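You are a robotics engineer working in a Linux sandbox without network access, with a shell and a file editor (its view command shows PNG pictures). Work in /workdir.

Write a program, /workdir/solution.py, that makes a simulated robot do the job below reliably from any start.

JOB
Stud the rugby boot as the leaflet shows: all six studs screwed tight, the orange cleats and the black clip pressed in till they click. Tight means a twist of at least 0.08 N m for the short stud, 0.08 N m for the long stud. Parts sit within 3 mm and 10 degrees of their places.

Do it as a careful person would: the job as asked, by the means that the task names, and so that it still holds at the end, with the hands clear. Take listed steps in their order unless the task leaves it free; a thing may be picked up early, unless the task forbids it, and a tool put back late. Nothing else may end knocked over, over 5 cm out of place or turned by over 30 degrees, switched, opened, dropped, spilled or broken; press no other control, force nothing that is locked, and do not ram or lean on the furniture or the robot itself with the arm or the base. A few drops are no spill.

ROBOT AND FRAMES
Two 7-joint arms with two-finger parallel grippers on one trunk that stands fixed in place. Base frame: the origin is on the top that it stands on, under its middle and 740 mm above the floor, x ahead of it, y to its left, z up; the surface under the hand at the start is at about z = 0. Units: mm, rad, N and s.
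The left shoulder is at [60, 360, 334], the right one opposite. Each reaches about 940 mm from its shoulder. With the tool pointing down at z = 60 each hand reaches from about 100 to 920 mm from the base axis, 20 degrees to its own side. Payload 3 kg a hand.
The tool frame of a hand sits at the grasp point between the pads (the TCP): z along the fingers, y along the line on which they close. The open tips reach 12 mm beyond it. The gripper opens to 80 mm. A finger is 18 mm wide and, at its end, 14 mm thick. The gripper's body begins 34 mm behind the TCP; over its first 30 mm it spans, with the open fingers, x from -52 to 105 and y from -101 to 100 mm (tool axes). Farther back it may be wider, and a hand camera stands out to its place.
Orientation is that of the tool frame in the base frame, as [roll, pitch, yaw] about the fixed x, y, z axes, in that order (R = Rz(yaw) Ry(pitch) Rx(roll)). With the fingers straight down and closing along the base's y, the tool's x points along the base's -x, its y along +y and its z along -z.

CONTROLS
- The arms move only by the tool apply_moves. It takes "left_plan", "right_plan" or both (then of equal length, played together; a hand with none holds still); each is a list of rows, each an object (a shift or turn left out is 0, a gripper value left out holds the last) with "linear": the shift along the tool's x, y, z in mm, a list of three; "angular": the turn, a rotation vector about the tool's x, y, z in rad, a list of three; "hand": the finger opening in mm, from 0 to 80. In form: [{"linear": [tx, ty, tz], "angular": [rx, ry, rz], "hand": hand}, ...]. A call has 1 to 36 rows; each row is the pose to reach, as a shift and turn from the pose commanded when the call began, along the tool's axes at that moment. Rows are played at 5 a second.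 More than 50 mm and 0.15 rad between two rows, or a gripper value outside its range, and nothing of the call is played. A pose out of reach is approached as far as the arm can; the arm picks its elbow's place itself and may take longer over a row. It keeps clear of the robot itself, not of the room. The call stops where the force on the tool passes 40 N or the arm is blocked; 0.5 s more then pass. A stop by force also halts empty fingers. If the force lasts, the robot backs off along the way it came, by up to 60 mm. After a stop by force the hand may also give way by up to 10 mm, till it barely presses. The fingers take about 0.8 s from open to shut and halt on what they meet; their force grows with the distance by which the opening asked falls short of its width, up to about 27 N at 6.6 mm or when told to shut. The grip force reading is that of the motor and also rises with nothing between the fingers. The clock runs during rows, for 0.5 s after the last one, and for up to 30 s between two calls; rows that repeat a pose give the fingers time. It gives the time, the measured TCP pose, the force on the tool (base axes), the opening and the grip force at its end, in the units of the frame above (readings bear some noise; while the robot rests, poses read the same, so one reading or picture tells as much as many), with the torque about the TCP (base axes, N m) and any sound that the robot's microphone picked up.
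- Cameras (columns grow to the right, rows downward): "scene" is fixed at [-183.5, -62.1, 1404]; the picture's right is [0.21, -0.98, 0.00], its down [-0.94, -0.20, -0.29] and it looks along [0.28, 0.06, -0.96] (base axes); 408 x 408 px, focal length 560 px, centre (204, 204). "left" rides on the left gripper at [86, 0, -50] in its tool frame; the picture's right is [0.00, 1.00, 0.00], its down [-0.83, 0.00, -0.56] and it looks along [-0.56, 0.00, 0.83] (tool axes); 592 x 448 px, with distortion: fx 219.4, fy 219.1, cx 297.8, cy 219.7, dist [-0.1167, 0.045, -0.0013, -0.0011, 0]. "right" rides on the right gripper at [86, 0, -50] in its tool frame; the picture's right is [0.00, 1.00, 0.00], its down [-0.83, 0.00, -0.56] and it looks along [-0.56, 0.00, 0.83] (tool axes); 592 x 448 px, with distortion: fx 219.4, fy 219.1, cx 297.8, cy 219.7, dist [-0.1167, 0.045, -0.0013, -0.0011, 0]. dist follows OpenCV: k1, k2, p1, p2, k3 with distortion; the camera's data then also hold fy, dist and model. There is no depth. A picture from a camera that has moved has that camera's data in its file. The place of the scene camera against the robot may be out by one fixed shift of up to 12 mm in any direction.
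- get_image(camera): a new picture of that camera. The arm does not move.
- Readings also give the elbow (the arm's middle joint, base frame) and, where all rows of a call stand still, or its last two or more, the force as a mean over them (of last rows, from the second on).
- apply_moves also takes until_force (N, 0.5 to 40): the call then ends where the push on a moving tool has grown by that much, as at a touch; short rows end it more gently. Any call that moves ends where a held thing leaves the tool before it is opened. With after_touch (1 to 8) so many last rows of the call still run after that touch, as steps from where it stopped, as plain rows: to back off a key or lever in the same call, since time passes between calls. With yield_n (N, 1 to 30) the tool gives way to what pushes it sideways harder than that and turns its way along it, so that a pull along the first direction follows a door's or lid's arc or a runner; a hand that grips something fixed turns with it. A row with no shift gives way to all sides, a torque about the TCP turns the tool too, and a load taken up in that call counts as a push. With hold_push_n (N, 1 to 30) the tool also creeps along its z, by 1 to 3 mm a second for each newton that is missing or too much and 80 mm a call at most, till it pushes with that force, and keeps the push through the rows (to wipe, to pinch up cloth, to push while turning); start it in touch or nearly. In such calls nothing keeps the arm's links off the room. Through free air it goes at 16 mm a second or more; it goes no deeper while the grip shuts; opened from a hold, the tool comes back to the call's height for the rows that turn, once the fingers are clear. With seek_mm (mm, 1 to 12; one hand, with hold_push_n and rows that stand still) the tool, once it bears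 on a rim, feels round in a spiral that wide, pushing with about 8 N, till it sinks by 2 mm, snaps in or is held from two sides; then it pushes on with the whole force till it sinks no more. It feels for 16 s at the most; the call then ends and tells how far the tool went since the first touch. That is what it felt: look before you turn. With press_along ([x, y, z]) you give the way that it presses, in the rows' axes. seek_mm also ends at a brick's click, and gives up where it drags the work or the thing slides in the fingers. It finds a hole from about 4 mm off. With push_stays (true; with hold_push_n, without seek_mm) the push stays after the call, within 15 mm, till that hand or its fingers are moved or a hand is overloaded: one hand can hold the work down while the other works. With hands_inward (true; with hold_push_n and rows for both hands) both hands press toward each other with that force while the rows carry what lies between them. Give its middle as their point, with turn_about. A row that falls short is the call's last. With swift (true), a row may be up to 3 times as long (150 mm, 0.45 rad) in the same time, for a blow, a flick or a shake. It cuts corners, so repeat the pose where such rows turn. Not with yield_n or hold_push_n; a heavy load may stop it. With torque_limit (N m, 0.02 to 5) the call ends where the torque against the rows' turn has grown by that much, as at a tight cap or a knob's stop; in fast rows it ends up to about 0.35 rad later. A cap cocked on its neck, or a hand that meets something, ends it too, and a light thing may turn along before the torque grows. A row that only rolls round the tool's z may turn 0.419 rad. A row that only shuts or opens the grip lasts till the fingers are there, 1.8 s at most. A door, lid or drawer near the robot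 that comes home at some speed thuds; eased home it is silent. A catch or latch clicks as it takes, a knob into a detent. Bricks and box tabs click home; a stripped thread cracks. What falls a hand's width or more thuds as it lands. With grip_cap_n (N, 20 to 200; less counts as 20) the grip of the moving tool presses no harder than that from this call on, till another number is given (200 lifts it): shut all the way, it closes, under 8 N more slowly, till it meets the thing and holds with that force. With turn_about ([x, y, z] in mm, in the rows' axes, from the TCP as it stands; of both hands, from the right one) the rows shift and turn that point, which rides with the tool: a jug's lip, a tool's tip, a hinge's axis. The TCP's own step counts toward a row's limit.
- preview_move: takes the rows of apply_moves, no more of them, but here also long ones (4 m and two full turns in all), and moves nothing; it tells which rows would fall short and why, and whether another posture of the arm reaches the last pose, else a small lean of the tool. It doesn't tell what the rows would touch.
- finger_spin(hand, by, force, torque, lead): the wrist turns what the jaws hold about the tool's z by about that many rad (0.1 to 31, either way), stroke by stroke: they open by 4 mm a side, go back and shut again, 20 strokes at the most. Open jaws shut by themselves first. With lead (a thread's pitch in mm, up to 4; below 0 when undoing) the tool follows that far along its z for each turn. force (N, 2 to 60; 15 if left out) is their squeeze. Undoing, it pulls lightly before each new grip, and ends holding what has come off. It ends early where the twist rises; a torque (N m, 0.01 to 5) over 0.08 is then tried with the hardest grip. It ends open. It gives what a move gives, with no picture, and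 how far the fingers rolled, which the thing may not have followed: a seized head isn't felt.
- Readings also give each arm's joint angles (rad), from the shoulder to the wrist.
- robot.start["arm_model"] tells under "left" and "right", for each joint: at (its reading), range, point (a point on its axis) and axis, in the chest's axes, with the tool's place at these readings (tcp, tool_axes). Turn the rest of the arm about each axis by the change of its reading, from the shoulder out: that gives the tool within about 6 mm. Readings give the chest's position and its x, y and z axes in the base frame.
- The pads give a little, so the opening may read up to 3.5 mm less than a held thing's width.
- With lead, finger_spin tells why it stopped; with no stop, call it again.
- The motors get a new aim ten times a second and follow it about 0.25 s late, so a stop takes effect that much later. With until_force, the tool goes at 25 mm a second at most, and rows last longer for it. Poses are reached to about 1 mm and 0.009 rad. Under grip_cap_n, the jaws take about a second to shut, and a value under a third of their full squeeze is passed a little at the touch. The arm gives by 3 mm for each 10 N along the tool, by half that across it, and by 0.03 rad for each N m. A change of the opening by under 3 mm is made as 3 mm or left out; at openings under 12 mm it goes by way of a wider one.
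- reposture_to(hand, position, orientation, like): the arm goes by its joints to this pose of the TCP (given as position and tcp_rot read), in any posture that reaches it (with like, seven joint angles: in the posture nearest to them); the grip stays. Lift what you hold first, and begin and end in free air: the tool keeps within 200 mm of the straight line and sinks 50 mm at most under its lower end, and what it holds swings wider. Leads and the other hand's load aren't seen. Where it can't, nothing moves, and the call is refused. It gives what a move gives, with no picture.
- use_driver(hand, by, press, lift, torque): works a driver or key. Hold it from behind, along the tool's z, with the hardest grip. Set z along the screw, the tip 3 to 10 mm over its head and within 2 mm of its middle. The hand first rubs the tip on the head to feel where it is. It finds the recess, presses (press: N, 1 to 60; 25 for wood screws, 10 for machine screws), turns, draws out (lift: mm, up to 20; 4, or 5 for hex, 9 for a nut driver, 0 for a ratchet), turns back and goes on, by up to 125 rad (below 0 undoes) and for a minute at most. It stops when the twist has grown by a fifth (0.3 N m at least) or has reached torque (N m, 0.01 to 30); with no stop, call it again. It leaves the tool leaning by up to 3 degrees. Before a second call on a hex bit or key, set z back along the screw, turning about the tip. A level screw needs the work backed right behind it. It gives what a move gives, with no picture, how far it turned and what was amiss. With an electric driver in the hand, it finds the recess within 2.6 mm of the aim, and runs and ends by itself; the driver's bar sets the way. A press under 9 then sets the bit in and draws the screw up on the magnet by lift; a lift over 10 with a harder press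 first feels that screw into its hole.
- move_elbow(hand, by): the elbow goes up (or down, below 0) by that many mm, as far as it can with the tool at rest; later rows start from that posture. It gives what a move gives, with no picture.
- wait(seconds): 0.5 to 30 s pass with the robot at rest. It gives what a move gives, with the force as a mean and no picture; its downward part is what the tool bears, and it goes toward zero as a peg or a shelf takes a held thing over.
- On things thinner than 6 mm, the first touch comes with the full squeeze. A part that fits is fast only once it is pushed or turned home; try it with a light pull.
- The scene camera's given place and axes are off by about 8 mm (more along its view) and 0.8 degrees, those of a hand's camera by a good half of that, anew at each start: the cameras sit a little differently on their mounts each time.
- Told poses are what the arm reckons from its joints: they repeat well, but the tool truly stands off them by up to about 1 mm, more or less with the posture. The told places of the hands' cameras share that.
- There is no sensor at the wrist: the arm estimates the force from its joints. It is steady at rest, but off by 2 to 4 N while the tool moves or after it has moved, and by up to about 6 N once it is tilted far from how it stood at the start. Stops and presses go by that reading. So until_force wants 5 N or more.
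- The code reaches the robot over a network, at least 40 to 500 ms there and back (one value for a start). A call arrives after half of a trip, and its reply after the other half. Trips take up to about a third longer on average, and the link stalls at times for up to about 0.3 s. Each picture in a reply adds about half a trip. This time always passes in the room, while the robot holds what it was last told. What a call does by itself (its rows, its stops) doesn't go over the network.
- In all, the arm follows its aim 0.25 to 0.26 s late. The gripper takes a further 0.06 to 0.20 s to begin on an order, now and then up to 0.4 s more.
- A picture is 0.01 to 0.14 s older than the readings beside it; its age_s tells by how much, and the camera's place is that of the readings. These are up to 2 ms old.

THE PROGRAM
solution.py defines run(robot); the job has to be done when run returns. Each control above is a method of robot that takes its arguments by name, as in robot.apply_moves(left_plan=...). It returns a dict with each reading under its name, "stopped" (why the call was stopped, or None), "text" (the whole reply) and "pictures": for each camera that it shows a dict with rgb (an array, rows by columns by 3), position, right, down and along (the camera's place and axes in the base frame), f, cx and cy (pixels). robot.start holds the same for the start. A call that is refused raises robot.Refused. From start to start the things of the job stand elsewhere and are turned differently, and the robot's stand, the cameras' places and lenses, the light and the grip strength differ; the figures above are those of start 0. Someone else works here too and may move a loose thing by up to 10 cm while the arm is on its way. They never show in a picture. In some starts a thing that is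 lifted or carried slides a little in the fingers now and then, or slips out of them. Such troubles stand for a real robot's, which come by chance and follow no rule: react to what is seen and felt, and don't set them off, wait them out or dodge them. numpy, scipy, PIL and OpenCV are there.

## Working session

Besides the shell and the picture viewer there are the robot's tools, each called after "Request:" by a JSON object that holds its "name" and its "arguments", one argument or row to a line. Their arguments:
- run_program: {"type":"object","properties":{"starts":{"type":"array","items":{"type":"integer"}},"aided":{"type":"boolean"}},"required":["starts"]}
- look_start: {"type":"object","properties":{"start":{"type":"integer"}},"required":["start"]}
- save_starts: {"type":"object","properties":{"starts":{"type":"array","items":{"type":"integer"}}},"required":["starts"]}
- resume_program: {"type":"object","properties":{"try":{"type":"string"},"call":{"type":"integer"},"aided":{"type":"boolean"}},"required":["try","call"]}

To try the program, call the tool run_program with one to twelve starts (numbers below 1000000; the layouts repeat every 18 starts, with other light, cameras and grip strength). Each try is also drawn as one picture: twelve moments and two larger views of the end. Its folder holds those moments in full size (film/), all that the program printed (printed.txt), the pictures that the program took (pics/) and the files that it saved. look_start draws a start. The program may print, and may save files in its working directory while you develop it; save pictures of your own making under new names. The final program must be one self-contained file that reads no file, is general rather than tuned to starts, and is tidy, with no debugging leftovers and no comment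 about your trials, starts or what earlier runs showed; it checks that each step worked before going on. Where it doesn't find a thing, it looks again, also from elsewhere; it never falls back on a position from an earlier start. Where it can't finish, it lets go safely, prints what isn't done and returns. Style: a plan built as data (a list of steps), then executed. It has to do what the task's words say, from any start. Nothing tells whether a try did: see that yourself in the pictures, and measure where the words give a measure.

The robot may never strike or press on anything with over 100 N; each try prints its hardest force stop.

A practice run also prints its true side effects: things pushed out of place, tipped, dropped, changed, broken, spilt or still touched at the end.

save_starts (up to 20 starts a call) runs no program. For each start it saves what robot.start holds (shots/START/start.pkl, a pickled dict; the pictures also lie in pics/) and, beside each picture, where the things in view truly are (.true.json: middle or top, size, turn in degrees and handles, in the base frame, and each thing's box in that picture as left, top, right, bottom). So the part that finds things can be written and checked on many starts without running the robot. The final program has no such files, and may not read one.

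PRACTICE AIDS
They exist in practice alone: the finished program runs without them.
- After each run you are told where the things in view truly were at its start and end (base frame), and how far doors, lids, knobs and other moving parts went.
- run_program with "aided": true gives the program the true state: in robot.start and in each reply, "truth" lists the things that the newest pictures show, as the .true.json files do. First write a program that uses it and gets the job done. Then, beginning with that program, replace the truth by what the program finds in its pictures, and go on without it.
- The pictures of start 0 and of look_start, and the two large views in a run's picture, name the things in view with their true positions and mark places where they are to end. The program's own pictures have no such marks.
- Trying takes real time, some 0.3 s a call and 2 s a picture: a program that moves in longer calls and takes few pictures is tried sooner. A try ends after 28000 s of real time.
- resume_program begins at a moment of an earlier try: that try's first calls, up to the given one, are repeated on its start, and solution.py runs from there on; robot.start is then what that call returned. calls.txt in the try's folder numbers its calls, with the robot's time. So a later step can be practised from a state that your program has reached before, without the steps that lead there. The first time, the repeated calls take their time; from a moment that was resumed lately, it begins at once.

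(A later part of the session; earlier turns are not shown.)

```bash
cd /workdir/dev; cat src/63_match.py src/65_plan.py src/70_rig.py src/75_look.py
```

```text
# ---------------------------------------------------------------- measuring a part

FINE = 0.4
RARE_REST = 0.96
COLOUR_WEIGHT = {"long stud": 2.0, "short stud": 1.0, "cleat": 3.0, "clip": 3.0}


@cache
def facets(kind):
    """For each convex piece of a part: its middle height, its triangles and their normals."""
    hulls = [ConvexHull(piece) for piece in (SHAPES[kind].foot, *SHAPES[kind].body)]
    return [(hull.points[:, 2].mean(), hull.points[hull.simplices], hull.equations[:, :3]) for hull in hulls]


def sketch(part, eye, half):
    """A part as it would show on the level grid through its middle: its normals, and how much of its own colour."""
    p, R = part.pose()
    n, centre, local_eye = round(half / FINE), part.middle(), (eye - p) @ R
    image, sight = np.zeros((2 * n + 1, 2 * n + 1, 4), np.float32), unit(centre - eye)
    for z, triangles, normals in sorted(facets(part.kind), key=lambda piece: -abs(piece[0] - local_eye[2])):
        front = ((local_eye - triangles[:, 0]) * normals).sum(1) > 0
        rays, normals = p + triangles[front] @ R.T - eye, normals[front] @ R.T
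        level = eye + rays * (centre[2] - eye[2]) / rays[..., 2:]
        pixels = np.round(16 * ((level - centre)[..., 1::-1] / FINE + n)).astype(np.int32)
        mirrors_the_room = np.clip(0.6 + 0.7 * (sight[2] - 2 * (normals @ sight) * normals[:, 2]), 0, 1)
        colours = np.where(part.kind == "short stud", mirrors_the_room, 1.0) * (z > 0 or "stud" not in part.kind)
        for triangle, normal, colour in zip(pixels, normals, colours):
            cv2.fillConvexPoly(image, triangle, (*normal, colour), shift=4)
    return image


def edge_field(image, floor=None):
    """The direction of the edges as doubled angles, about 1 long on a clear edge, however faint."""
    gx, gy = np.gradient(blurred(image, 0.5, FINE), FINE, axis=(0, 1))
    xx, yy, xy = (gx * gx).sum(-1), (gy * gy).sum(-1), (gx * gy).sum(-1)
    floor = floor or 4 * np.quantile(xx + yy, 0.4) + 1e-4
    return np.dstack([xx - yy, 2 * xy]) / (blurred(xx + yy, 1.2, FINE) + floor)[..., None]


def evidence(view, scene, guess, half):
    """The edges and the part's colour round a guess, as a view shows them on the level grid."""
    points = grid(guess.middle(), np.eye(3), half, half, FINE)
    rgb, solids = view.sample(points), scene.solids()
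    shown = view.shows(points) & ~hidden(view.p, points, solids)
    bare = shown & ~hidden(view.p, points + (points - view.p) * 0.3, solids)
    bare = bare if bare.mean() > 0.2 else np.ones_like(bare)
    counted = shown & bare if guess.kind in ("clip", "short stud") else shown
    colour = blurred(likeness(guess.kind, (rgb + 4) / (np.median(rgb[bare], 0) + 4)) * counted, 0.4, FINE)
    colour = np.clip(colour / max(np.sort(colour, None)[-400], 0.5), 0, 1)
    return np.dstack([edge_field(tones(rgb)) * shown[..., None], np.where(counted, colour, 0.5)]).astype(np.float32)


def agreement(part, eye, seen, half):
    """How well a part explains the evidence, for each shift along the table; about 1 for a perfect match."""
    image, weight = sketch(part, eye, half), COLOUR_WEIGHT[part.kind]
    edges, fill = edge_field(image * vec(1, 1, 1, 0.5), 0.05), blurred(image[..., 3], 0.6, FINE)
    pattern = np.dstack([edges / norm(edges).sum() ** 0.5 / 30, weight * fill / 2000]).astype(np.float32)
    return cv2.matchTemplate(seen, pattern, cv2.TM_CCORR) - weight * (fill * fill).sum() / 4000


def match_part(views, scene, guess, reach, rests, yaws):
    """The pose near a guess in which a part best explains the views, its score and its lead over other poses."""
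    half = 42 if guess.kind == "clip" else 26
    seen = [evidence(view, scene, guess, half + reach) for view in views]

    def tried(part):
        first, *others = (agreement(part, view.p, image, half) for view, image in zip(views, seen))
        score = (first + sum(ndimage.maximum_filter(other, 3) for other in others)) / len(views)
        i, j = np.unravel_index(score.argmax(), score.shape)
        return (score[i, j] * (1 if part.rest == SHAPES[part.kind].ready else RARE_REST),
                replace(part, xy=guess.xy + vec(i, j) * FINE - reach))

    def refined(part, steps):
        for step in steps:
            score, part = max((tried(replace(part, yaw=part.yaw + k * step)) for k in range(-2, 3)), key=lambda f: f[0])
        return score, part

    found = sorted((tried(replace(guess, rest=rest, yaw=yaw)) for rest in rests for yaw in yaws), key=lambda f: -f[0])
    distinct = []
    for _, part in found:
        if len(distinct) < 4 and not any(alike(part, other) for _, other in distinct):
            distinct.append(refined(part, (0.06,)))
    (lead, best), *rivals = sorted(distinct, key=lambda f: -f[0])
    return *refined(best, (0.025,))[::-1], lead - max((score for score, _ in rivals), default=0)


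def alike(a, b):
    """Whether two parts rest the same way, near enough."""
    period = 2 if a.rest in ("upright", "inverted") else 1
    return a.rest == b.rest and (abs(wrap(period * (a.yaw - b.yaw))) < 0.6 or period == 2 and "stud" in a.kind)


# ---------------------------------------------------------------- choosing grips, spots and views

HOVER = 40.0
TIP_CLEARANCE = 2.8
SEAT_TO_TCP = 13.5
SEAT_TO_PINCH, PINCH_STANDOFF = 9.0, 3.3
VIEW_DISTANCES = (130, 155, 190, 235)
PITCHES = np.r_[-0.66:-0.3:0.04, -0.28:0.9:0.07]


@dataclass
class Poses:
    """Tool poses, each with its opening, its cost and the way by which the hand comes and leaves."""
    p: np.ndarray
    R: np.ndarray
    opening: np.ndarray
    cost: np.ndarray
    back: np.ndarray
    width: np.ndarray

    @classmethod
    def of(cls, p, R, opening, cost=0.0, width=0.0):
        n = np.zeros(len(p))
        return cls(p, R, opening + n, cost + n, np.zeros_like(p), width + n)

    def __getitem__(self, index):
        return Poses(*(v[index] for v in vars(self).values()))

    def __len__(self):
        return len(self.cost)

    def hover(self):
        return self.p + self.back * HOVER


def tip_depth(R):
    """How far the lowest corner of the fingers lies under the TCP."""
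    return -TIP * R[..., 2, 2] + 9 * np.abs(R[..., 2, 0])


def righting(part, closing, pitch):
    """For grips with these closing axes: the pitch to add so that the part comes nearest to its
    ready rest, and the angle that is then left."""
    shape = SHAPES[part.kind]
    tilt = np.radians(shape.rests[shape.ready][0])
    ups = np.array([[0, s * np.sin(tilt), np.cos(tilt)] for s in (1, -1)]) @ part.pose()[1].T
    added = np.clip(pitch + np.arctan2(np.cross(ups, UP) @ closing.T, ups[:, 2:]), -0.43, 0.75) - pitch
    left = np.arccos(np.clip(apply(exp_rot(added[..., None] * closing), ups[:, None])[..., 2], -1, 1))
    return np.take_along_axis(added, left.argmin(0)[None], 0)[0], left.min(0)


def loose_grips(part):
    """Grips from all sides that are good enough to carry a part to an open spot."""
    askew, pitch, shift, style = combinations(np.radians(np.arange(0, 360, 7.5)), PITCHES, (0, -4, 4), range(4))
    spare, aside, awkward = vec((13, 0, 0), (7, 0, 1), (44, 18, 3), (44, -18, 3))[style].T
    R = tool(part.yaw + askew, pitch)
    corners = part.corners()
    across = R[:, :, 1] @ corners.T
    weights = [np.exp(2 * (side - side.max(1, keepdims=True))) for side in (across, -across)]
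    near, far = (weight @ corners / weight.sum(1, keepdims=True) for weight in weights)
    p = (near + far) / 2 - 6 * R[:, :, 2] + shift[:, None] * unit(R[:, :, 0] * vec(1, 1, 0))
    p += aside[:, None] * R[:, :, 1]
    p[:, 2] = np.maximum(p[:, 2], part.floor + TIP_CLEARANCE + tip_depth(R))
    local = (corners - p[:, None]) @ R
    inside = np.minimum(TIP - local[..., 2], 9 - np.abs(local[..., 0]))
    cover = np.min([np.where(weight > 0.2, inside, -9).max(1) for weight in weights], 0)
    width = np.ptp(across, axis=1)
    slant = norm(np.cross(unit(near - far), R[:, :, 1]))
    cost = (4 * slant + 2 * np.abs(pitch) + 0.2 * np.abs(shift) + awkward + 0.3 * np.maximum(4 - cover, 0) ** 2
            + np.abs(np.cos(askew) if part.kind == "clip" else np.sin(askew)) + 15 * righting(part, R[:, :, 1], pitch)[1])
    return Poses.of(p, R, width + spare, cost, width)[(cover > -1) & (width + spare <= 80)]


def pinch(kind):
    """The tool's pose, in the frame of a lying part, when it pinches the foot with the fingers against the seat."""
    return vec(0, TIP + TIP_CLEARANCE - SHAPES[kind].rests["lying"][1], -SEAT_TO_PINCH), frame(vec(0, -1, 0), -UP)


def final_grips(kind, p, R):
    """The grips from which a part gets fitted or handed over, at its ready poses p (n, 3), R (n, 3, 3)."""
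    shape = SHAPES[kind]
    if shape.ready == "upright":
        return Poses.of(np.vstack([p + R[..., 2] * SEAT_TO_TCP] * 2), np.vstack([R @ tool(0), R @ tool(np.pi)]),
                        shape.grip_width + 10, width=shape.grip_width)
    at, axes = pinch(kind)
    return Poses.of(p + R @ (at - PINCH_STANDOFF * UP), R @ axes, max(shape.foot_width + 5, 13), width=shape.foot_width)


def room_for(p, R, opening, things):
    """The room round the hand at each pose; room beside the fingers counts double."""
    if not len(p):
        return np.zeros(0)
    body = box_gaps(placed(HAND_BODY, p, R), np.array([*things, TABLE]), 25).min(-1)
    return np.minimum(body, 2 * box_gaps(placed(finger_boxes(opening), p, R), things, 13).min(-1))


def with_room(poses, things, least):
    """The poses that have room, also on a short way out, with the cost of a tight fit added."""
    room = room_for(poses.p, poses.R, poses.opening, things)
    poses, room = poses[room > least], room[room > least]
    best = np.zeros(len(poses))
    for slope in (0.0, -0.35, 0.35, -0.7, 0.7, -1.1, 1.1):
        k = np.flatnonzero(best < 0.9 * room)
        p, R, opening = poses.p[k], poses.R[k], poses.opening[k]
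        back = UP * np.cos(slope) + unit(R[:, :, 0] * vec(1, 1, 0)) * np.sin(slope)
        way = np.min([room[k], *(room_for(p + back * d, R, opening, things) for d in (8, 20, HOVER))], 0)
        poses.back[k[way > best[k]]] = back[way > best[k]]
        best[k] = np.maximum(best[k], way)
    poses.cost = poses.cost + 40 / (best + 1)
    return poses[best > least]


def reach_cost(side, p, R, things):
    """How awkward each tool pose is for an arm; infinite where it can't take the pose."""
    if not len(p):
        return np.zeros(0)
    q, _ = track(side, REST_JOINTS, *swing(side, REST_JOINTS[6], *rest_pose(side), p, R, fractions(6)))
    q, room = track(side, q[:, -1], p[:, None], R[:, None])
    links = box_gaps(link_boxes(side, q[:, 0]), foreign(side, things)).min(-1)
    return np.where((room > 0) & (links > 0), 8 * np.maximum(0.3 - room, 0) + 0.5 * np.abs(q[:, 0, 2]), np.inf)


def ranked(poses, things, handicaps, least):
    """(side, pose) pairs with room and in reach, best first; handicaps gives a cost for each usable arm."""
    poses, pool = poses[np.argsort(poses.cost)], []
    for k in range(0, len(poses), 400):
        batch = with_room(poses[k:k + 400], things, least)
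        for side, handicap in handicaps.items():
            cost = handicap + batch.cost + np.maximum(*(reach_cost(side, p, batch.R, things)
                                                        for p in (batch.p, batch.hover())))
            pool += [(cost[i], side, batch[i]) for i in np.flatnonzero(np.isfinite(cost))]
        pool.sort(key=lambda option: option[0])
        while pool and (k + 400 >= len(poses) or pool[0][0] < poses.cost[k + 400] + 4):
            yield pool.pop(0)[1:]


def set_downs(scene, part, grip, takers):
    """Tool poses that put a gripped part on an open spot where one of the takers can get its final hold."""
    shape, things = SHAPES[part.kind], scene.things(part)
    added = righting(part, grip.R[None, :, 1], np.arcsin(grip.R[2:, 0]))[0][0]
    tip = exp_rot(added * grip.R[:, 1])
    corners, axes = (part.corners() - grip.p) @ tip.T, tip @ part.pose()[1]
    facing = heading(-axes[:, 2]) if shape.ready == "lying" else heading(axes[:, 0]) + np.pi / 2
    spots = scene.open_spots(part)
    k, yaw = combinations(np.arange(len(spots)), np.radians(np.arange(0, 360, 20)))
    holds = final_grips(part.kind, *resting_pose(part.kind, shape.ready, spots[k], yaw))[:len(k)]
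    room = room_for(holds.p, holds.R, holds.opening, things)
    k, yaw, holds, room = (v[room > 14] for v in (k, yaw, holds, room))
    cost = np.min([handicap + np.max([reach_cost(side, holds.p + lift * UP, turn(2, askew) @ holds.R, things)
                                      for lift, askew in ((0, 0.2), (HOVER, -0.2))], 0)
                   for side, handicap in takers.items()], 0)
    spin = turn(2, yaw - facing)
    p = np.c_[spots[k], 0 * k] - spin @ ((corners.max(0) + corners.min(0)) / 2)
    p[:, 2] = max(0.6 - corners[:, 2].min(), TIP_CLEARANCE + tip_depth(tip @ grip.R))
    carried = norm(spots[k] - part.xy)
    cost += (25 - room) / 4 + carried / 150 + 0.3 * np.abs(wrap(yaw - facing)) + 3 * part.staged * (carried < 60)
    poses = Poses.of(p, spin @ tip @ grip.R, grip.width + 12, cost)
    return poses[np.isfinite(cost)]


def view_poses(target, things, near, earlier):
    """Tool poses from which the hand's camera sees a point: from above, or from another side than earlier views."""
    slants = [0 * UP, *(slant * way for slant in ((0.4, 0.8) if earlier else (0.3, 0.6)) for way in stadium(0, 1, 8)[0])]
    yaw, pitch, reach, k = combinations(np.radians(np.arange(0, 360, 22.5)), (0.0, 0.25), VIEW_DISTANCES, range(len(slants)))
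    way, R = unit(UP + np.array(slants)[k]), tool(yaw, pitch)
    eye = target + reach[:, None] * way
    sight = apply(inv(R @ CAMERA_AXES), -way)
    framed = (np.abs(sight[:, 0]) < 0.7 * sight[:, 2]) & (np.abs(sight[:, 1] / sight[:, 2] + 0.35) < 0.43)
    rim = target + 16 * stadium(0, 1, 6)[0]
    blocked = hidden(eye[:, None], rim + 0 * eye[:, None], things).mean(1)
    cost = reach / 70 + 12 * blocked + 0.25 * norm(log_rot(near.T @ R))
    if earlier:
        cost += 8 * (1.3 - np.min([norm(way - unit(view.p - target)) for view in earlier], 0))
    else:
        cost += 3.5 * norm(way - UP)
    return Poses.of(eye - R @ CAMERA_AT, R, 80, cost)[framed & (blocked < 0.7)]


# ---------------------------------------------------------------- the robot and what it knows

EITHER = {"left": 0.0, "right": 0.0}


class Rig:
    def __init__(self, robot):
        self.robot, self.last = robot, robot.start
        self.scene, self.views, self.sweeps = Scene(), [], 0
        self.aims = {}
        self.arms = {side: Arm(self, side) for side in SIDES}

    def call(self, name, **arguments):
        try:
            self.last = getattr(self.robot, name)(**arguments)
        except self.robot.Refused as refusal:
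            raise Trouble(f"{name} was refused: {refusal}") from refusal
        return self.last

    def other(self, arm):
        return self.arms[opposite(arm.side)]

    def use(self, side):
        """An arm, with the other one out of its way."""
        self.arms[opposite(side)].retire()
        return self.arms[side]

    def obstacles(self, arm, ignore=None):
        return np.array([TABLE, *self.scene.things(ignore), *self.other(arm).boxes()])

    def look(self, arm):
        arm.line(arm.p)
        return View(self.call("get_image", camera=arm.side)["pictures"][arm.side], arm)

    def favouring_the_busy_arm(self):
        return {side: 1.0 * arm.resting() for side, arm in self.arms.items()}

    def go(self, options, hover=False, opening=False, ignore=None):
        """Bring a hand to the first of the (side, pose) options that it can reach, or to a short way before it."""
        failed = []
        for side, pose in islice(options, 400):
            if any(side == s and norm(pose.p - q.p) < 40 and norm(log_rot(q.R.T @ pose.R)) < 0.12 for s, q in failed):
                continue
            arm = self.use(side)
            if opening:
                arm.grip(pose.opening)
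            aim = (pose.hover(), pose.R, pose.p, ignore) if hover else (pose.p, pose.R)
            if arm.reach(*aim) or len(failed) % 3 == 0 and arm.retire() and arm.reach(*aim):
                return arm, pose
            failed.append((side, pose))
            if len(failed) > 10:
                break
        return None, None


def opposite(side):
    return SIDES[side == "left"]


# ---------------------------------------------------------------- looking round

SWEEP = ((400, 130, 0.2), (190, 125, 0.45), (310, 340, 0.45))
SWEEP_Z = 370.0
SWEEP_SHIFTS = ((0, 0), (60, -50), (20, 70))
ROUND_THE_BOOT = (((-30, 0, 260), 0.0, 0.3), ((0, -30, 250), 1.57, 0.2), ((30, 0, 260), 3.1, 0.2), ((60, 0, 280), 0.0, 0.45))
LEAFLET_PUSH = 40.0
LEAST_MATCH = {"long stud": 1.1, "short stud": 0.85, "cleat": 1.5, "clip": 3.5}


def look_from(rig, arm, eye, yaw, pitch):
    """The view from a camera position, as a list that is empty if the arm can't get there."""
    R = tool(yaw, pitch)
    p = eye - R @ CAMERA_AT
    arm.grip(80)
    return [rig.look(arm)] if arm.reach(p, R) or arm.retire() and arm.reach(p, R) else []


def sweep(rig):
    """Views of the whole table from both hands, each time from other places."""
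    dx, dy = SWEEP_SHIFTS[rig.sweeps % len(SWEEP_SHIFTS)]
    rig.sweeps += 1
    views = []
    for side in sorted(SIDES, key=rig.favouring_the_busy_arm().get):
        arm = rig.use(side)
        for x, y, pitch in SWEEP:
            views += look_from(rig, arm, vec(x + dx, -MIRROR[side] * (y + dy), SWEEP_Z), 0.0, pitch)
    return views


def find_boot(rig):
    """Find the boot, and learn on it how each hand's camera sits on its mount."""
    scene = rig.scene
    views = sweep(rig)
    pose, score = match_sole(views, vec(320, 0, SOLE_Z, 0, 0, 0), PLACES, 260, np.radians(np.arange(-30, 31, 2)), 1.5)
    if score < 0.03:
        raise Trouble("the boot's sockets do not show in the pictures")
    scene.boot = scene.jig = pose
    for side in sorted(SIDES, key=rig.favouring_the_busy_arm().get):
        arm, s = rig.use(side), MIRROR[side]
        close = [view for eye, yaw, pitch in ROUND_THE_BOOT
                 for view in look_from(rig, arm, pose[:3] * vec(1, 1, 0) + eye * vec(1, s, 1), s * yaw, pitch)]
        sightings = [sighting for view in close for sighting in sight_boot(view, scene.boot, PLACES)[1]]
        scene.boot, arm.camera_fix, agreeing = fit_boot(sightings, scene.boot, np.zeros(6))
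        if len(agreeing) < 18:
            arm.camera_fix = np.zeros(6)
            raise Trouble(f"the {side} camera shows only {len(agreeing)} clear sockets and slots in {len(close)} views")
        views += close
    scene.jig = scene.boot
    for view in views:
        view.correct(rig.arms[view.side].camera_fix)
    rig.views = views


def survey(rig, least=0.33):
    """Map the table afresh: the leaflet, the other things on it and the loose parts."""
    scene = rig.scene
    views, rig.views = rig.views or sweep(rig), []
    leaflet, agreeing = locate_leaflet(views, scene.jig)
    if agreeing > 1.0:
        scene.leaflet = leaflet
    elif scene.leaflet is None:
        raise Trouble("the leaflet does not show in the pictures")
    table = TableMap(views, scene)
    scene.bins, scene.flats = table.bins(), table.flats(scene)
    scene.parts = table.parts(scene, least)


def choose(rig, kind):
    """The loose part of a kind to go on with; the table is searched again if none is known."""
    for least in (0.33, 0.2, 0.12, None):
        parts = [part for part in rig.scene.parts if part.kind == kind]
        if parts:
            return min(parts, key=lambda part: (part.failures, not part.staged, part.seen_by is None))
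        if least:
            survey(rig, least)
    raise Trouble(f"no loose {kind} shows on the table")


def inspect(rig, part, handicaps):
    """Measure a part from close by, from several sides if its pose is in doubt; forget it if it isn't there."""
    scene, views, least = rig.scene, [], LEAST_MATCH[part.kind]
    while len(views) < 3:
        near = rig.arms[min(handicaps, key=handicaps.get)].R
        poses = view_poses(part.middle(), scene.tall_things(), near, views)
        arm, _ = rig.go(ranked(poses, scene.things(), handicaps, 10), opening=True)
        if not arm:
            break
        handicaps = {arm.side: 0.0}
        views.append(rig.look(arm))
        seen, score, lead = match_part(views, scene, part, 20, SHAPES[part.kind].rests, np.radians(np.arange(0, 360, 15)))
        plain = seen.rest == "lying" and part.kind != "clip" and score > 1.2 * least and lead > 0.15 * score
        if plain or score < 0.5 * least:
            break
    if not views:
        part.failures += 1
        raise Trouble(f"no hand gets a view of the {part.kind} at {np.round(part.xy)}")
    scene.parts.remove(part)
    if score > least:
        others = [other for other in scene.parts if norm(other.xy - seen.xy) > 9]
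        scene.parts = [replace(seen, seen_by=views[0].side, floor=scene.floor(seen.xy)), *others]


def confirm(rig, arm, part):
    """The part as the hand sees it from just before the grip, or None if it no longer lies as it did."""
    view = rig.look(arm)
    corners = part.corners()
    if (view.shows(corners) & ~hidden(view.p, corners, rig.scene.tall_things())).mean() < 0.7:
        return part
    seen, score, _ = match_part([view], rig.scene, part, 8, [part.rest], [part.yaw])
    if score > 0.55 * LEAST_MATCH[part.kind] and norm(seen.xy - part.xy) < 5 and abs(wrap(seen.yaw - part.yaw)) < 0.13:
        return seen
    part.seen_by = None
    return None


def make_room(rig):
    """Slide the leaflet's stand a little way back from the parts at its foot."""
    scene = rig.scene
    foot, axes = scene.leaflet
    R, way = tool(heading(axes[:, 0]), -0.6), axes[:, 0]
    touch = foot + way * 55 + UP * 130
    options = Poses.of((touch - way * 20)[None], R[None], 80)
    arm, _ = rig.go([(side, options[0]) for side in sorted(SIDES, key=rig.favouring_the_busy_arm().get)], opening=True)
    if not arm:
        raise Trouble("no hand reaches the leaflet")
    scene.leaflet_slid = True
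    arm.line(touch + way * LEAFLET_PUSH, step=3, until_force=14)
    arm.line(touch - way * 20)
    survey(rig)
```

```bash
cd /workdir/dev; cat src/80_handle.py src/85_fit.py src/90_job.py; cat log.py e_full.py e_part.py dbg.py
```

```text
# ---------------------------------------------------------------- getting a part into the hand

HANDOVER_AT = vec(330, 0, 300)
PAD_GIVE = 1.5


def check_held(arm, width, slack=2.5):
    """Raise unless the fingers stand as far apart as the part between them is wide."""
    if abs(arm.gap() + PAD_GIVE - width) > slack or arm.gap() < 1.5:
        raise Trouble(f"the {arm.side} fingers stand {arm.gap():.1f} mm apart on a part {width:.0f} mm wide")


def pick(rig, arm, part, grip, final):
    """From just before a grip: look again, then take the part and lift it. False if it lies elsewhere."""
    seen = confirm(rig, arm, part)
    if not seen:
        return False
    spin = turn(2, (seen.yaw - part.yaw) * final)
    p, R = seen.middle() + spin @ (grip.p - part.middle()), spin @ grip.R
    try:
        arm.line(p + grip.back * 20, R)
        arm.settle(p + grip.back * 3, R, within=0.6, until_force=12)
        arm.line(p, step=1.5)
        if final and part.rest == "lying":
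            arm.line(p - R[:, 0] * (PINCH_STANDOFF + 2.5), step=2)
        arm.grip(0)
        check_held(arm, grip.width, 2.5 if final else 0.45 * grip.width)
    except Trouble:
        part.seen_by, part.failures = None, part.failures + 1
        arm.grip(grip.opening)
        arm.line(p + grip.back * HOVER, R)
        raise
    rig.scene.parts.remove(part)
    arm.laden, width = True, arm.gap() + PAD_GIVE
    arm.line(arm.p + grip.back * HOVER, step=12)
    check_held(arm, width, 4.0)
    return True


def relocate(rig, part, takers, room):
    """Carry a part to an open spot; False if no hand has that much room to grip it."""
    scene, things = rig.scene, rig.scene.things(part)
    grips = ranked(loose_grips(part), things, rig.favouring_the_busy_arm(), room)
    arm, grip = rig.go(grips, hover=True, opening=True, ignore=part)
    if not arm:
        return False
    spots = list(islice(ranked(set_downs(scene, part, grip, takers), things, {arm.side: 0.0}, 4), 200))
    if not spots:
        part.failures += 1
        raise Trouble(f"there is no open spot for the {part.kind}")
    if pick(rig, arm, part, grip, final=False):
        width = arm.gap() + PAD_GIVE
        _, down = rig.go(spots, hover=True)
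        if down is None:
            raise Trouble(f"no open spot is in reach for the {part.kind}")
        check_held(arm, width, 4.0)
        set_down(arm, down)
        moved = down.R @ grip.R.T
        scene.parts.append(Part(part.kind, SHAPES[part.kind].ready, (down.p + moved @ (part.middle() - grip.p))[:2],
                                part.yaw + heading(moved[:, 0]), staged=True))
    return True


def set_down(arm, down):
    arm.line(down.p + down.back * 12)
    arm.line(down.p, step=2, until_force=7)
    arm.grip(arm.gap() + 13)
    arm.laden = False
    arm.line(down.hover(), step=15)


def let_go(rig):
    """Lay whatever the hands still hold on open spots of the table."""
    holding = [arm for arm in rig.arms.values() if arm.opening == 0 and arm.gap() > 1.5]
    for arm in rig.arms.values():
        arm.laden = arm in holding
    for arm in holding:
        spots = rig.scene.open_spots(None)
        k, yaw = combinations(np.arange(len(spots)), np.radians(np.arange(0, 360, 45)))
        downs = Poses.of(np.c_[spots[k], 0 * k + TIP + TIP_CLEARANCE], tool(yaw), arm.gap() + 13, norm(spots[k] - arm.p[:2]) / 100)
        _, down = rig.go(ranked(downs, rig.scene.things(), {arm.side: 0.0}, 14), hover=True)
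        if down is None:
            raise Trouble(f"no open spot is in reach of the {arm.side} hand")
        set_down(arm, down)
        rig.scene.parts = []


def hand_over(rig, giver, kind):
    """Pass a part that is pinched at its foot to the other hand, which takes it along its axis."""
    taker, shape, s = rig.other(giver), SHAPES[kind], MIRROR[giver.side]
    R = frame(vec(0, s, -1), vec(0, -s, -1))
    axes = frame(R[:, 0], R[:, 2]) @ turn(2, s * np.pi / 2)
    taker.grip(shape.grip_width + 10)
    giver.travel(HANDOVER_AT, R)
    giver.settle(HANDOVER_AT, R)
    check_held(giver, shape.foot_width)
    at, pinching = pinch(kind)
    p = giver.measured()[0] - R @ pinching.T @ at - axes[:, 2] * SEAT_TO_TCP
    taker.travel(p - axes[:, 2] * 50, axes)
    try:
        taker.line(p - axes[:, 2] * 20)
        taker.settle(p, until_force=12)
        taker.grip(0)
        check_held(taker, shape.grip_width)
    except Trouble:
        taker.grip(shape.grip_width + 16)
        taker.line(p - axes[:, 2] * 60, step=20)
        raise
    giver.grip(shape.foot_width + 14)
    giver.laden, taker.laden = False, True
    taker.line(p - axes[:, 2] * 60, step=20)
    giver.retire()
    check_held(taker, shape.grip_width)
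    return taker


def fitters(rig, place):
    """The arms that can work at a place, each with a cost that grows as it nears its own base."""
    distances = {side: norm((rig.scene.mouth(place) - SHOULDER[side])[:2]) for side in SIDES}
    return {side: max(400 - r, 0) / 25 for side, r in distances.items() if r > 325}


def free_up(rig, part, takers):
    """Bring a part to where it can be taken for fitting, making room for that if need be."""
    scene = rig.scene
    foot, axes = scene.leaflet
    if relocate(rig, part, takers, 4.0):
        return
    if not scene.leaflet_slid and (foot[:2] - part.xy) @ axes[:2, 0] < 150:
        make_room(rig)
    elif not relocate(rig, part, takers, 0.1):
        part.failures += 1
        raise Trouble(f"no hand has room to grip the {part.kind} at {np.round(part.xy)}")


def fetch(rig, place):
    """Get a part for a place into a hand, ready to be fitted; gives that arm."""
    scene, shape = rig.scene, SHAPES[place.kind]
    takers = {side if shape.ready == "upright" else opposite(side): cost for side, cost in fitters(rig, place).items()}
    for _ in range(20):
        part = choose(rig, place.kind)
        grips = final_grips(part.kind, *(v[None] for v in part.pose()))
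        options = list(ranked(grips, scene.things(part), takers, 6)) if part.rest == shape.ready else []
        if part.seen_by is None:
            inspect(rig, part, {options[0][0]: 0.0} if options and part.staged else rig.favouring_the_busy_arm())
            continue
        arm, grip = rig.go(options, hover=True, opening=True, ignore=part)
        if not arm:
            free_up(rig, part, takers)
        elif pick(rig, arm, part, grip, final=True):
            return arm if shape.ready == "upright" else hand_over(rig, arm, part.kind)
    raise Trouble(f"no {place.kind} could be taken")


# ---------------------------------------------------------------- fitting a part

FOOT_TO_TCP = SEAT_TO_TCP + 5
SEARCH = np.array([(0, 0), (1.7, 0), (-1.7, 0), (0.8, 1.4), (-0.8, -1.4), (0.8, -1.4), (-0.8, 1.4),
                   (3.4, 0), (-3.4, 0), (5, 0), (-5, 0), (0, 0)]) @ np.eye(2, 3)
START_TURN = 1.2
THREAD_PITCH, THREAD_TURN = 0.8, 26.0
TIGHTENING_TORQUE = 0.12
PRESS_FORCE = 32.0


def fitting_axes(scene, arm):
    return tool(MIRROR[arm.side] * np.pi / 2 + scene.boot[5] / 100)


def look_at_place(rig, arm, place):
    """Measure the boot anew from above a place; tells whether the place's own mouth is open."""
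    scene = rig.scene
    places = [other for other in PLACES if other is place or other not in scene.fitted]
    for height, aside in ((70, 45), (90, 75), (120, 60)):
        R = fitting_axes(scene, arm)
        arm.travel(scene.mouth(place) + height * UP - aside * R[:, 0], R)
        pose, sightings = sight_boot(rig.look(arm), scene.boot, places)
        is_open = any(seen is place for _, seen, _ in sightings)
        if is_open or len(sightings) > 2:
            scene.boot = pose
        if is_open or place in scene.fitted:
            break
    return is_open


def bear_down(arm, heights):
    """Lower the hand from height to height till its part bears on the boot; tells whether it does."""
    free = arm.push()
    for z in heights:
        arm.line(np.r_[arm.p[:2], z], step=2, rest=2)
        if arm.push() - free + 3 * (arm.measured()[0][2] - z) > 5:
            return True
    return False


def sole_rise(before, after, mouth):
    """By how much the sole round a mouth lies higher in one view than in another; infinite if it is quite unlike."""
    points = grid(mouth, np.eye(3), 24, 24, 0.5)
    shown = np.all([view.shows(points) & ~hidden(view.p, points, box(mouth + 20 * UP, (11, 11, 22))[None])
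                    for view in (before, after)], 0)

    def pattern(view, rise):
        tone = tones(view.sample(points + rise * UP))
        return np.tanh(10 * (blurred(tone, 0.5, 0.5) - blurred(tone, 3, 0.5)))[shown].ravel()

    match, rise = max((np.corrcoef(pattern(before, 0), pattern(after, rise))[0, 1], rise) for rise in np.arange(-3, 12, 0.5))
    return rise if match > 0.45 else np.inf


def catch_thread(rig, arm, place):
    """Set a stud on its socket and turn it a little; tells whether the boot then follows a light pull.

    A boot that has crept on its jig is drawn back by the stud that has caught.
    """
    scene = rig.scene
    start, R, mouth, before = arm.p, arm.R, scene.mouth(place), [rig.look(arm)]
    if bear_down(arm, mouth[2] + FOOT_TO_TCP - np.arange(1.8, 8, 1.3)):
        arm.line(arm.p, R @ turn(2, START_TURN))
        before.append(rig.look(arm))
        bearing = np.r_[arm.p[:2], arm.measured()[0][2]]
        for lift in (7, 13):
            arm.line(bearing + lift * UP, step=3)
            pulled = rig.look(arm)
            if min(sole_rise(view, pulled, mouth) for view in before) > 3.2:
                crept = (mouth - replace(scene, boot=scene.jig).mouth(place)) * vec(1, 1, 0)
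                back = crept * np.clip((norm(crept) - 2) / (norm(crept) + 1e-6), 0, 1) * (norm(crept) > 4)
                arm.line(bearing - back + 4 * UP, step=3)
                arm.line(bearing - back, step=2)
                scene.boot = scene.boot - np.r_[back / 2, 0, 0, 0]
                return True
    arm.line(start + 4 * UP, R, step=4)
    return False


def snap_in(rig, arm, place):
    """Lower a cleat or the clip, and press it home if its tongue has entered; tells whether it snapped in."""
    start, free, mouth = arm.p, arm.push(), rig.scene.mouth(place)
    bear_down(arm, mouth[2] + FOOT_TO_TCP - np.arange(1.8, 9, 1.3))
    if arm.measured()[0][2] - mouth[2] < FOOT_TO_TCP - 1.5:
        while not snapped(rig.last) and arm.push() - free < PRESS_FORCE and arm.p[2] > mouth[2] and not rig.last["stopped"]:
            arm.line(arm.p - 1.3 * UP, rest=1)
    if snapped(rig.last):
        return True
    arm.line(start + 2 * UP, step=4)
    return False


def snapped(reply):
    return "snap" in reply["text"] or "click" in reply["text"]


def insert(rig, place, engage):
    """Fetch a part and engage it in its place, trying round the aim that worked last; gives the arm."""
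    scene, arm = rig.scene, fetch(rig, place)
    habit = arm.side, SHAPES[place.kind].ready
    for k, offset in enumerate(rig.aims.get(habit, 0 * UP) + SEARCH):
        if k % 3 == 0 and not look_at_place(rig, arm, place):
            raise Trouble(f"the place for the {place.kind} does not show")
        R = fitting_axes(scene, arm)
        arm.settle(scene.mouth(place) + (FOOT_TO_TCP + 4) * UP + R @ offset, R, within=0.4)
        check_held(arm, SHAPES[place.kind].grip_width)
        if engage(rig, arm, place):
            rig.aims[habit] = offset
            scene.fitted.append(place)
            return arm
    arm.line(arm.p + 50 * UP)
    raise Trouble(f"the {place.kind} does not enter its place")


def leave(rig, arm, place):
    """Open the fingers, lift the hand off a fitted part, and see that the part has stayed."""
    arm.line(arm.measured()[0])
    arm.grip(SHAPES[place.kind].grip_width + 11)
    arm.laden = False
    arm.line(arm.p + 50 * UP, step=15)
    if look_at_place(rig, arm, place):
        rig.scene.fitted.remove(place)
        raise Trouble(f"the {place.kind} has not stayed in its place")


def press_in(rig, place):
    if place not in rig.scene.fitted:
        leave(rig, insert(rig, place, snap_in), place)


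def tighten(arm):
    """Turn the stud between the fingers till its twist rises to the tightening torque; tells whether it did."""
    for _ in range(5):
        reply = arm.call("finger_spin", hand=arm.side, by=20, force=20, torque=TIGHTENING_TORQUE, lead=THREAD_PITCH)
        arm.opening = arm.gap()
        if "rose to the torque" in reply["text"]:
            return True
    return False


def screw_in(rig, place):
    if place in rig.scene.fitted:
        sides = fitters(rig, place)
        arm = rig.use(min(sides, key=sides.get))
        arm.grip(SHAPES[place.kind].grip_width + 14)
        look_at_place(rig, arm, place)
        arm.settle(rig.scene.mouth(place) + 50 * UP, fitting_axes(rig.scene, arm))
        arm.settle(rig.scene.mouth(place) + (SEAT_TO_TCP + 2.5) * UP, until_force=10)
    else:
        arm = insert(rig, place, catch_thread)
    tight = tighten(arm)
    leave(rig, arm, place)
    if not tight:
        raise Trouble(f"the {place.kind} did not come tight")


# ---------------------------------------------------------------- the job

TRIES = 6


@dataclass(frozen=True)
class Step:
    name: str
    action: object
    arguments: tuple = ()


def clear_hands(rig):
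    let_go(rig)
    for arm in rig.arms.values():
        arm.retire()


def make_plan():
    """The steps, in the leaflet's order."""
    plan = [Step("find the boot", find_boot), Step("map the table", survey)]
    for k, place in enumerate(PLACES):
        number = sum(other.kind == place.kind for other in PLACES[:k + 1])
        verb, action = ("screw in", screw_in) if "stud" in place.kind else ("press in", press_in)
        plan.append(Step(f"{verb} {place.kind} {number}", action, (place,)))
    return [*plan, Step("take the hands clear", clear_hands)]


def carry_out(rig, step):
    """Do a step, starting it again with empty hands after any trouble; tells whether it worked."""
    for attempt in range(TRIES):
        try:
            if attempt:
                let_go(rig)
            step.action(rig, *step.arguments)
            return True
        except Trouble as trouble:
            print(f"{step.name}: {trouble}")
    return False


def run(robot):
    rig, plan = Rig(robot), make_plan()
    while plan and carry_out(rig, plan[0]):
        plan.pop(0)
    if plan:
        carry_out(rig, plan[-1])
        print("Not done:", "; ".join(step.name for step in plan[:-1] or plan))
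    else:
        print("The boot is studded.")
# ---- logging
import inspect as I
def _note(rig,r):
    T=r.get('truth') or []; rig.T=getattr(rig,'T',[]); rig.lastT=T
    for t in T:
        if t['name'] not in KIND: rig.T=[x for x in rig.T if x['name']!=t['name']]+[t]
    return T
_call=Rig.call
def call(s,name,**k):
    r=_call(s,name,**k); s.calls=getattr(s,'calls',0)+1
    side=k.get('hand') or ('left' if 'left_plan' in k else 'right')
    where='>'.join(f.function for f in I.stack(0)[1:6][::-1] if f.function not in('play','call','run','<module>'))
    with open('log.txt','a') as f: print(s.calls,name[:5],where,st(s.arms[side]),s.arms[side].joints(),[e[:100] for e in extra(r)] or '',file=f)
    return r
Rig.call=call
def look(s,arm,tag=None):
    names=[f.function for f in I.stack(0)[1:5] if f.function not in('look_from','<listcomp>')]
    arm.line(arm.p); r=s.robot.get_image(camera=arm.side); s.calls+=1; _note(s,r); dump(s,arm.side,r,tag or names[0])
    v=View(r['pictures'][arm.side],arm); v.r=r; v.n=s.calls; return v
Rig.look=look
def loose(T): return [true_part(t) for t in T if t['name'] in KIND and t['centre'][2]<40]
def merge(rig,parts):
    for p in parts:
        rig.scene.parts=[q for q in rig.scene.parts if not(q.kind==p.kind and norm(q.xy-p.xy)<8)]+[p]
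_ir=Arm.in_reach
def in_reach(s,p,R):
    s.rig.calls=getattr(s.rig,'calls',0)+1; rb=s.rig.robot
    class P:
        def preview_move(_,**k): P.r=rb.preview_move(**k); return P.r
    s.rig.robot=P()
    try: ok=_ir(s,p,R)
    finally: s.rig.robot=rb
    if not ok:
        with open('log.txt','a') as f: print('## preview',s.rig.calls,s.side,p[-1],P.r['text'].replace('\n',' ')[:600],file=f)
    return ok
Arm.in_reach=in_reach
# ---- tracing
def L(*a):
    with open('log.txt','a') as f: print('##',*a,file=f)
def short(p): return f"{p.kind} {p.rest} {p.xy.round(1)} y{np.degrees(wrap(p.yaw)):.0f} f{p.floor:.0f}"
def nearest(rig,p):
    c=[q for q in loose(getattr(rig,'lastT',[])) if q.kind==p.kind]
    if not c: return ''
    q=min(c,key=lambda q:norm(q.xy-p.xy)); return f"true {q.rest} d{(p.xy-q.xy).round(1)} dy{np.degrees(wrap(p.yaw-q.yaw)):.0f}"
_mp=match_part
def match_part(views,scene,guess,reach,rests,yaws):
    r=_mp(views,scene,guess,reach,rests,yaws); L('match',len(views),short(r[0]),f's{r[1]:.2f} l{r[2]:.2f}',nearest(RIG,r[0])); return r
_sr=sole_rise
def sole_rise(*a):
    r=_sr(*a); L('rise',r); return r
_sb=sight_boot
def sight_boot(v,pose,places):
    r=_sb(v,pose,places); L('boot',r[0],len(r[1]),tshow(v.r) if v.r.get('truth') else ''); return r
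_sv=survey
def survey(rig,*a):
    _sv(rig,*a); L('survey',rig.scene.leaflet[0],[(p.kind,p.xy.round()) for p in rig.scene.parts])
_ll=locate_leaflet
def locate_leaflet(*a):
    r=_ll(*a); L('leaflet score',r[1]); return r
_co=carry_out
def carry_out(rig,step):
    global RIG; RIG=rig; rig.calls=getattr(rig,'calls',0); L('STEP',step.name)
    pickle.dump(freeze(rig),open(f'state_{rig.calls:04d}.state','wb'))
    r=_co(rig,step); L('END',step.name,r); TL.append(f"{rig.calls}@{rig.last['time']:.0f}"); return r
def freeze(rig):
    S=rig.scene
    return dict(scene={**vars(S),'parts':[vars(p) for p in S.parts],'fitted':[PLACES.index(p) for p in S.fitted]},aims=rig.aims,sweeps=rig.sweeps,arms={s:{k:v for k,v in vars(a).items() if k!='rig'} for s,a in rig.arms.items()})
def thaw(rig,d):
    s=d['scene']; rig.scene=Scene(**{**s,'parts':[Part(**p) for p in s['parts']],'fitted':[PLACES[k] for k in s['fitted']]}); rig.aims=d['aims']; rig.sweeps=d['sweeps']
    for side,a in d['arms'].items(): vars(rig.arms[side]).update(a)
_TI=Trouble.__init__
def _ti(s,m): _TI(s,m); L('TROUBLE',m)
Trouble.__init__=_ti
TL=[]
_run=run
def run(robot):
    try: _run(robot)
    finally: print(*TL)
_mk=make_plan
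def make_plan():
    P=_mk(); return [P[k] for k in (0,1,8,11,12,2,6,13)]

# ---- development helpers
import pickle, time, json, traceback
np.set_printoptions(precision=2, suppress=True, linewidth=170)
def extra(r):
    return [l for l in r['text'].split('\n') if not l.startswith(('left_','right_','chest','time','left joints','right joints','stops so far'))]
def dump(rig, side, r, tag):
    pickle.dump(dict(pic=r['pictures'][side],read={k:v for k,v in rig.last.items() if k not in('pictures','text','truth')},truth=r.get('truth'),fix=rig.arms[side].camera_fix),open(f'{rig.calls:04d}_{tag}_{side}.pkl','wb'))
def st(a): return f"{a.side} p={a.measured()[0]} gap={a.gap()} F={a.reading('contact_force')} t={a.rig.last['time']}"
def tshow(r,names=('boot','stud','cleat','clip')):
    return ' | '.join(f"{t['name'][:7]} {t['centre']} y{t['yaw']} t{t['tilt']} {t['foot_top_z']}" for t in r['truth'] if t['name'].split()[-1] in names and t['centre'][2]>50)
KIND={'long stud':'long stud','short stud':'short stud','grip cleat':'cleat','shank clip':'clip'}
def true_part(t):
    kind=KIND[t['name']]; rest=min(SHAPES[kind].rests,key=lambda r:abs(SHAPES[kind].rests[r][0]-t['tilt']))
    z=t['foot_top_z'][0]; floor=0 if z<6 else 12 if z<14 else 16
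    return Part(kind,rest,vec(*t['centre'][:2]),np.radians(t['yaw']+90),floor)
def true_leaflet(t):
    R=turn(2,np.radians(t['yaw']+90)); return vec(*t['centre'])*vec(1,1,0)-R[:,0]*98,R
def true_fixtures(S,T,leaflet=True):
    for t in T:
        if t['name']=='leaflet' and leaflet: S.leaflet=true_leaflet(t)
        if t['name']=='parts bin': S.bins=[box(vec(*t['centre']),vec(*t['size'])/2+10,turn(2,np.radians(t['yaw'])))]
    S.flats=true_flats(T)
def true_flats(T):
    return [box(vec(*t['centre']),vec(*t['size'])/2,turn(2,np.radians(t['yaw']))) for t in T if 'holder' in t['name'] or t['name']=='clipboard']
```

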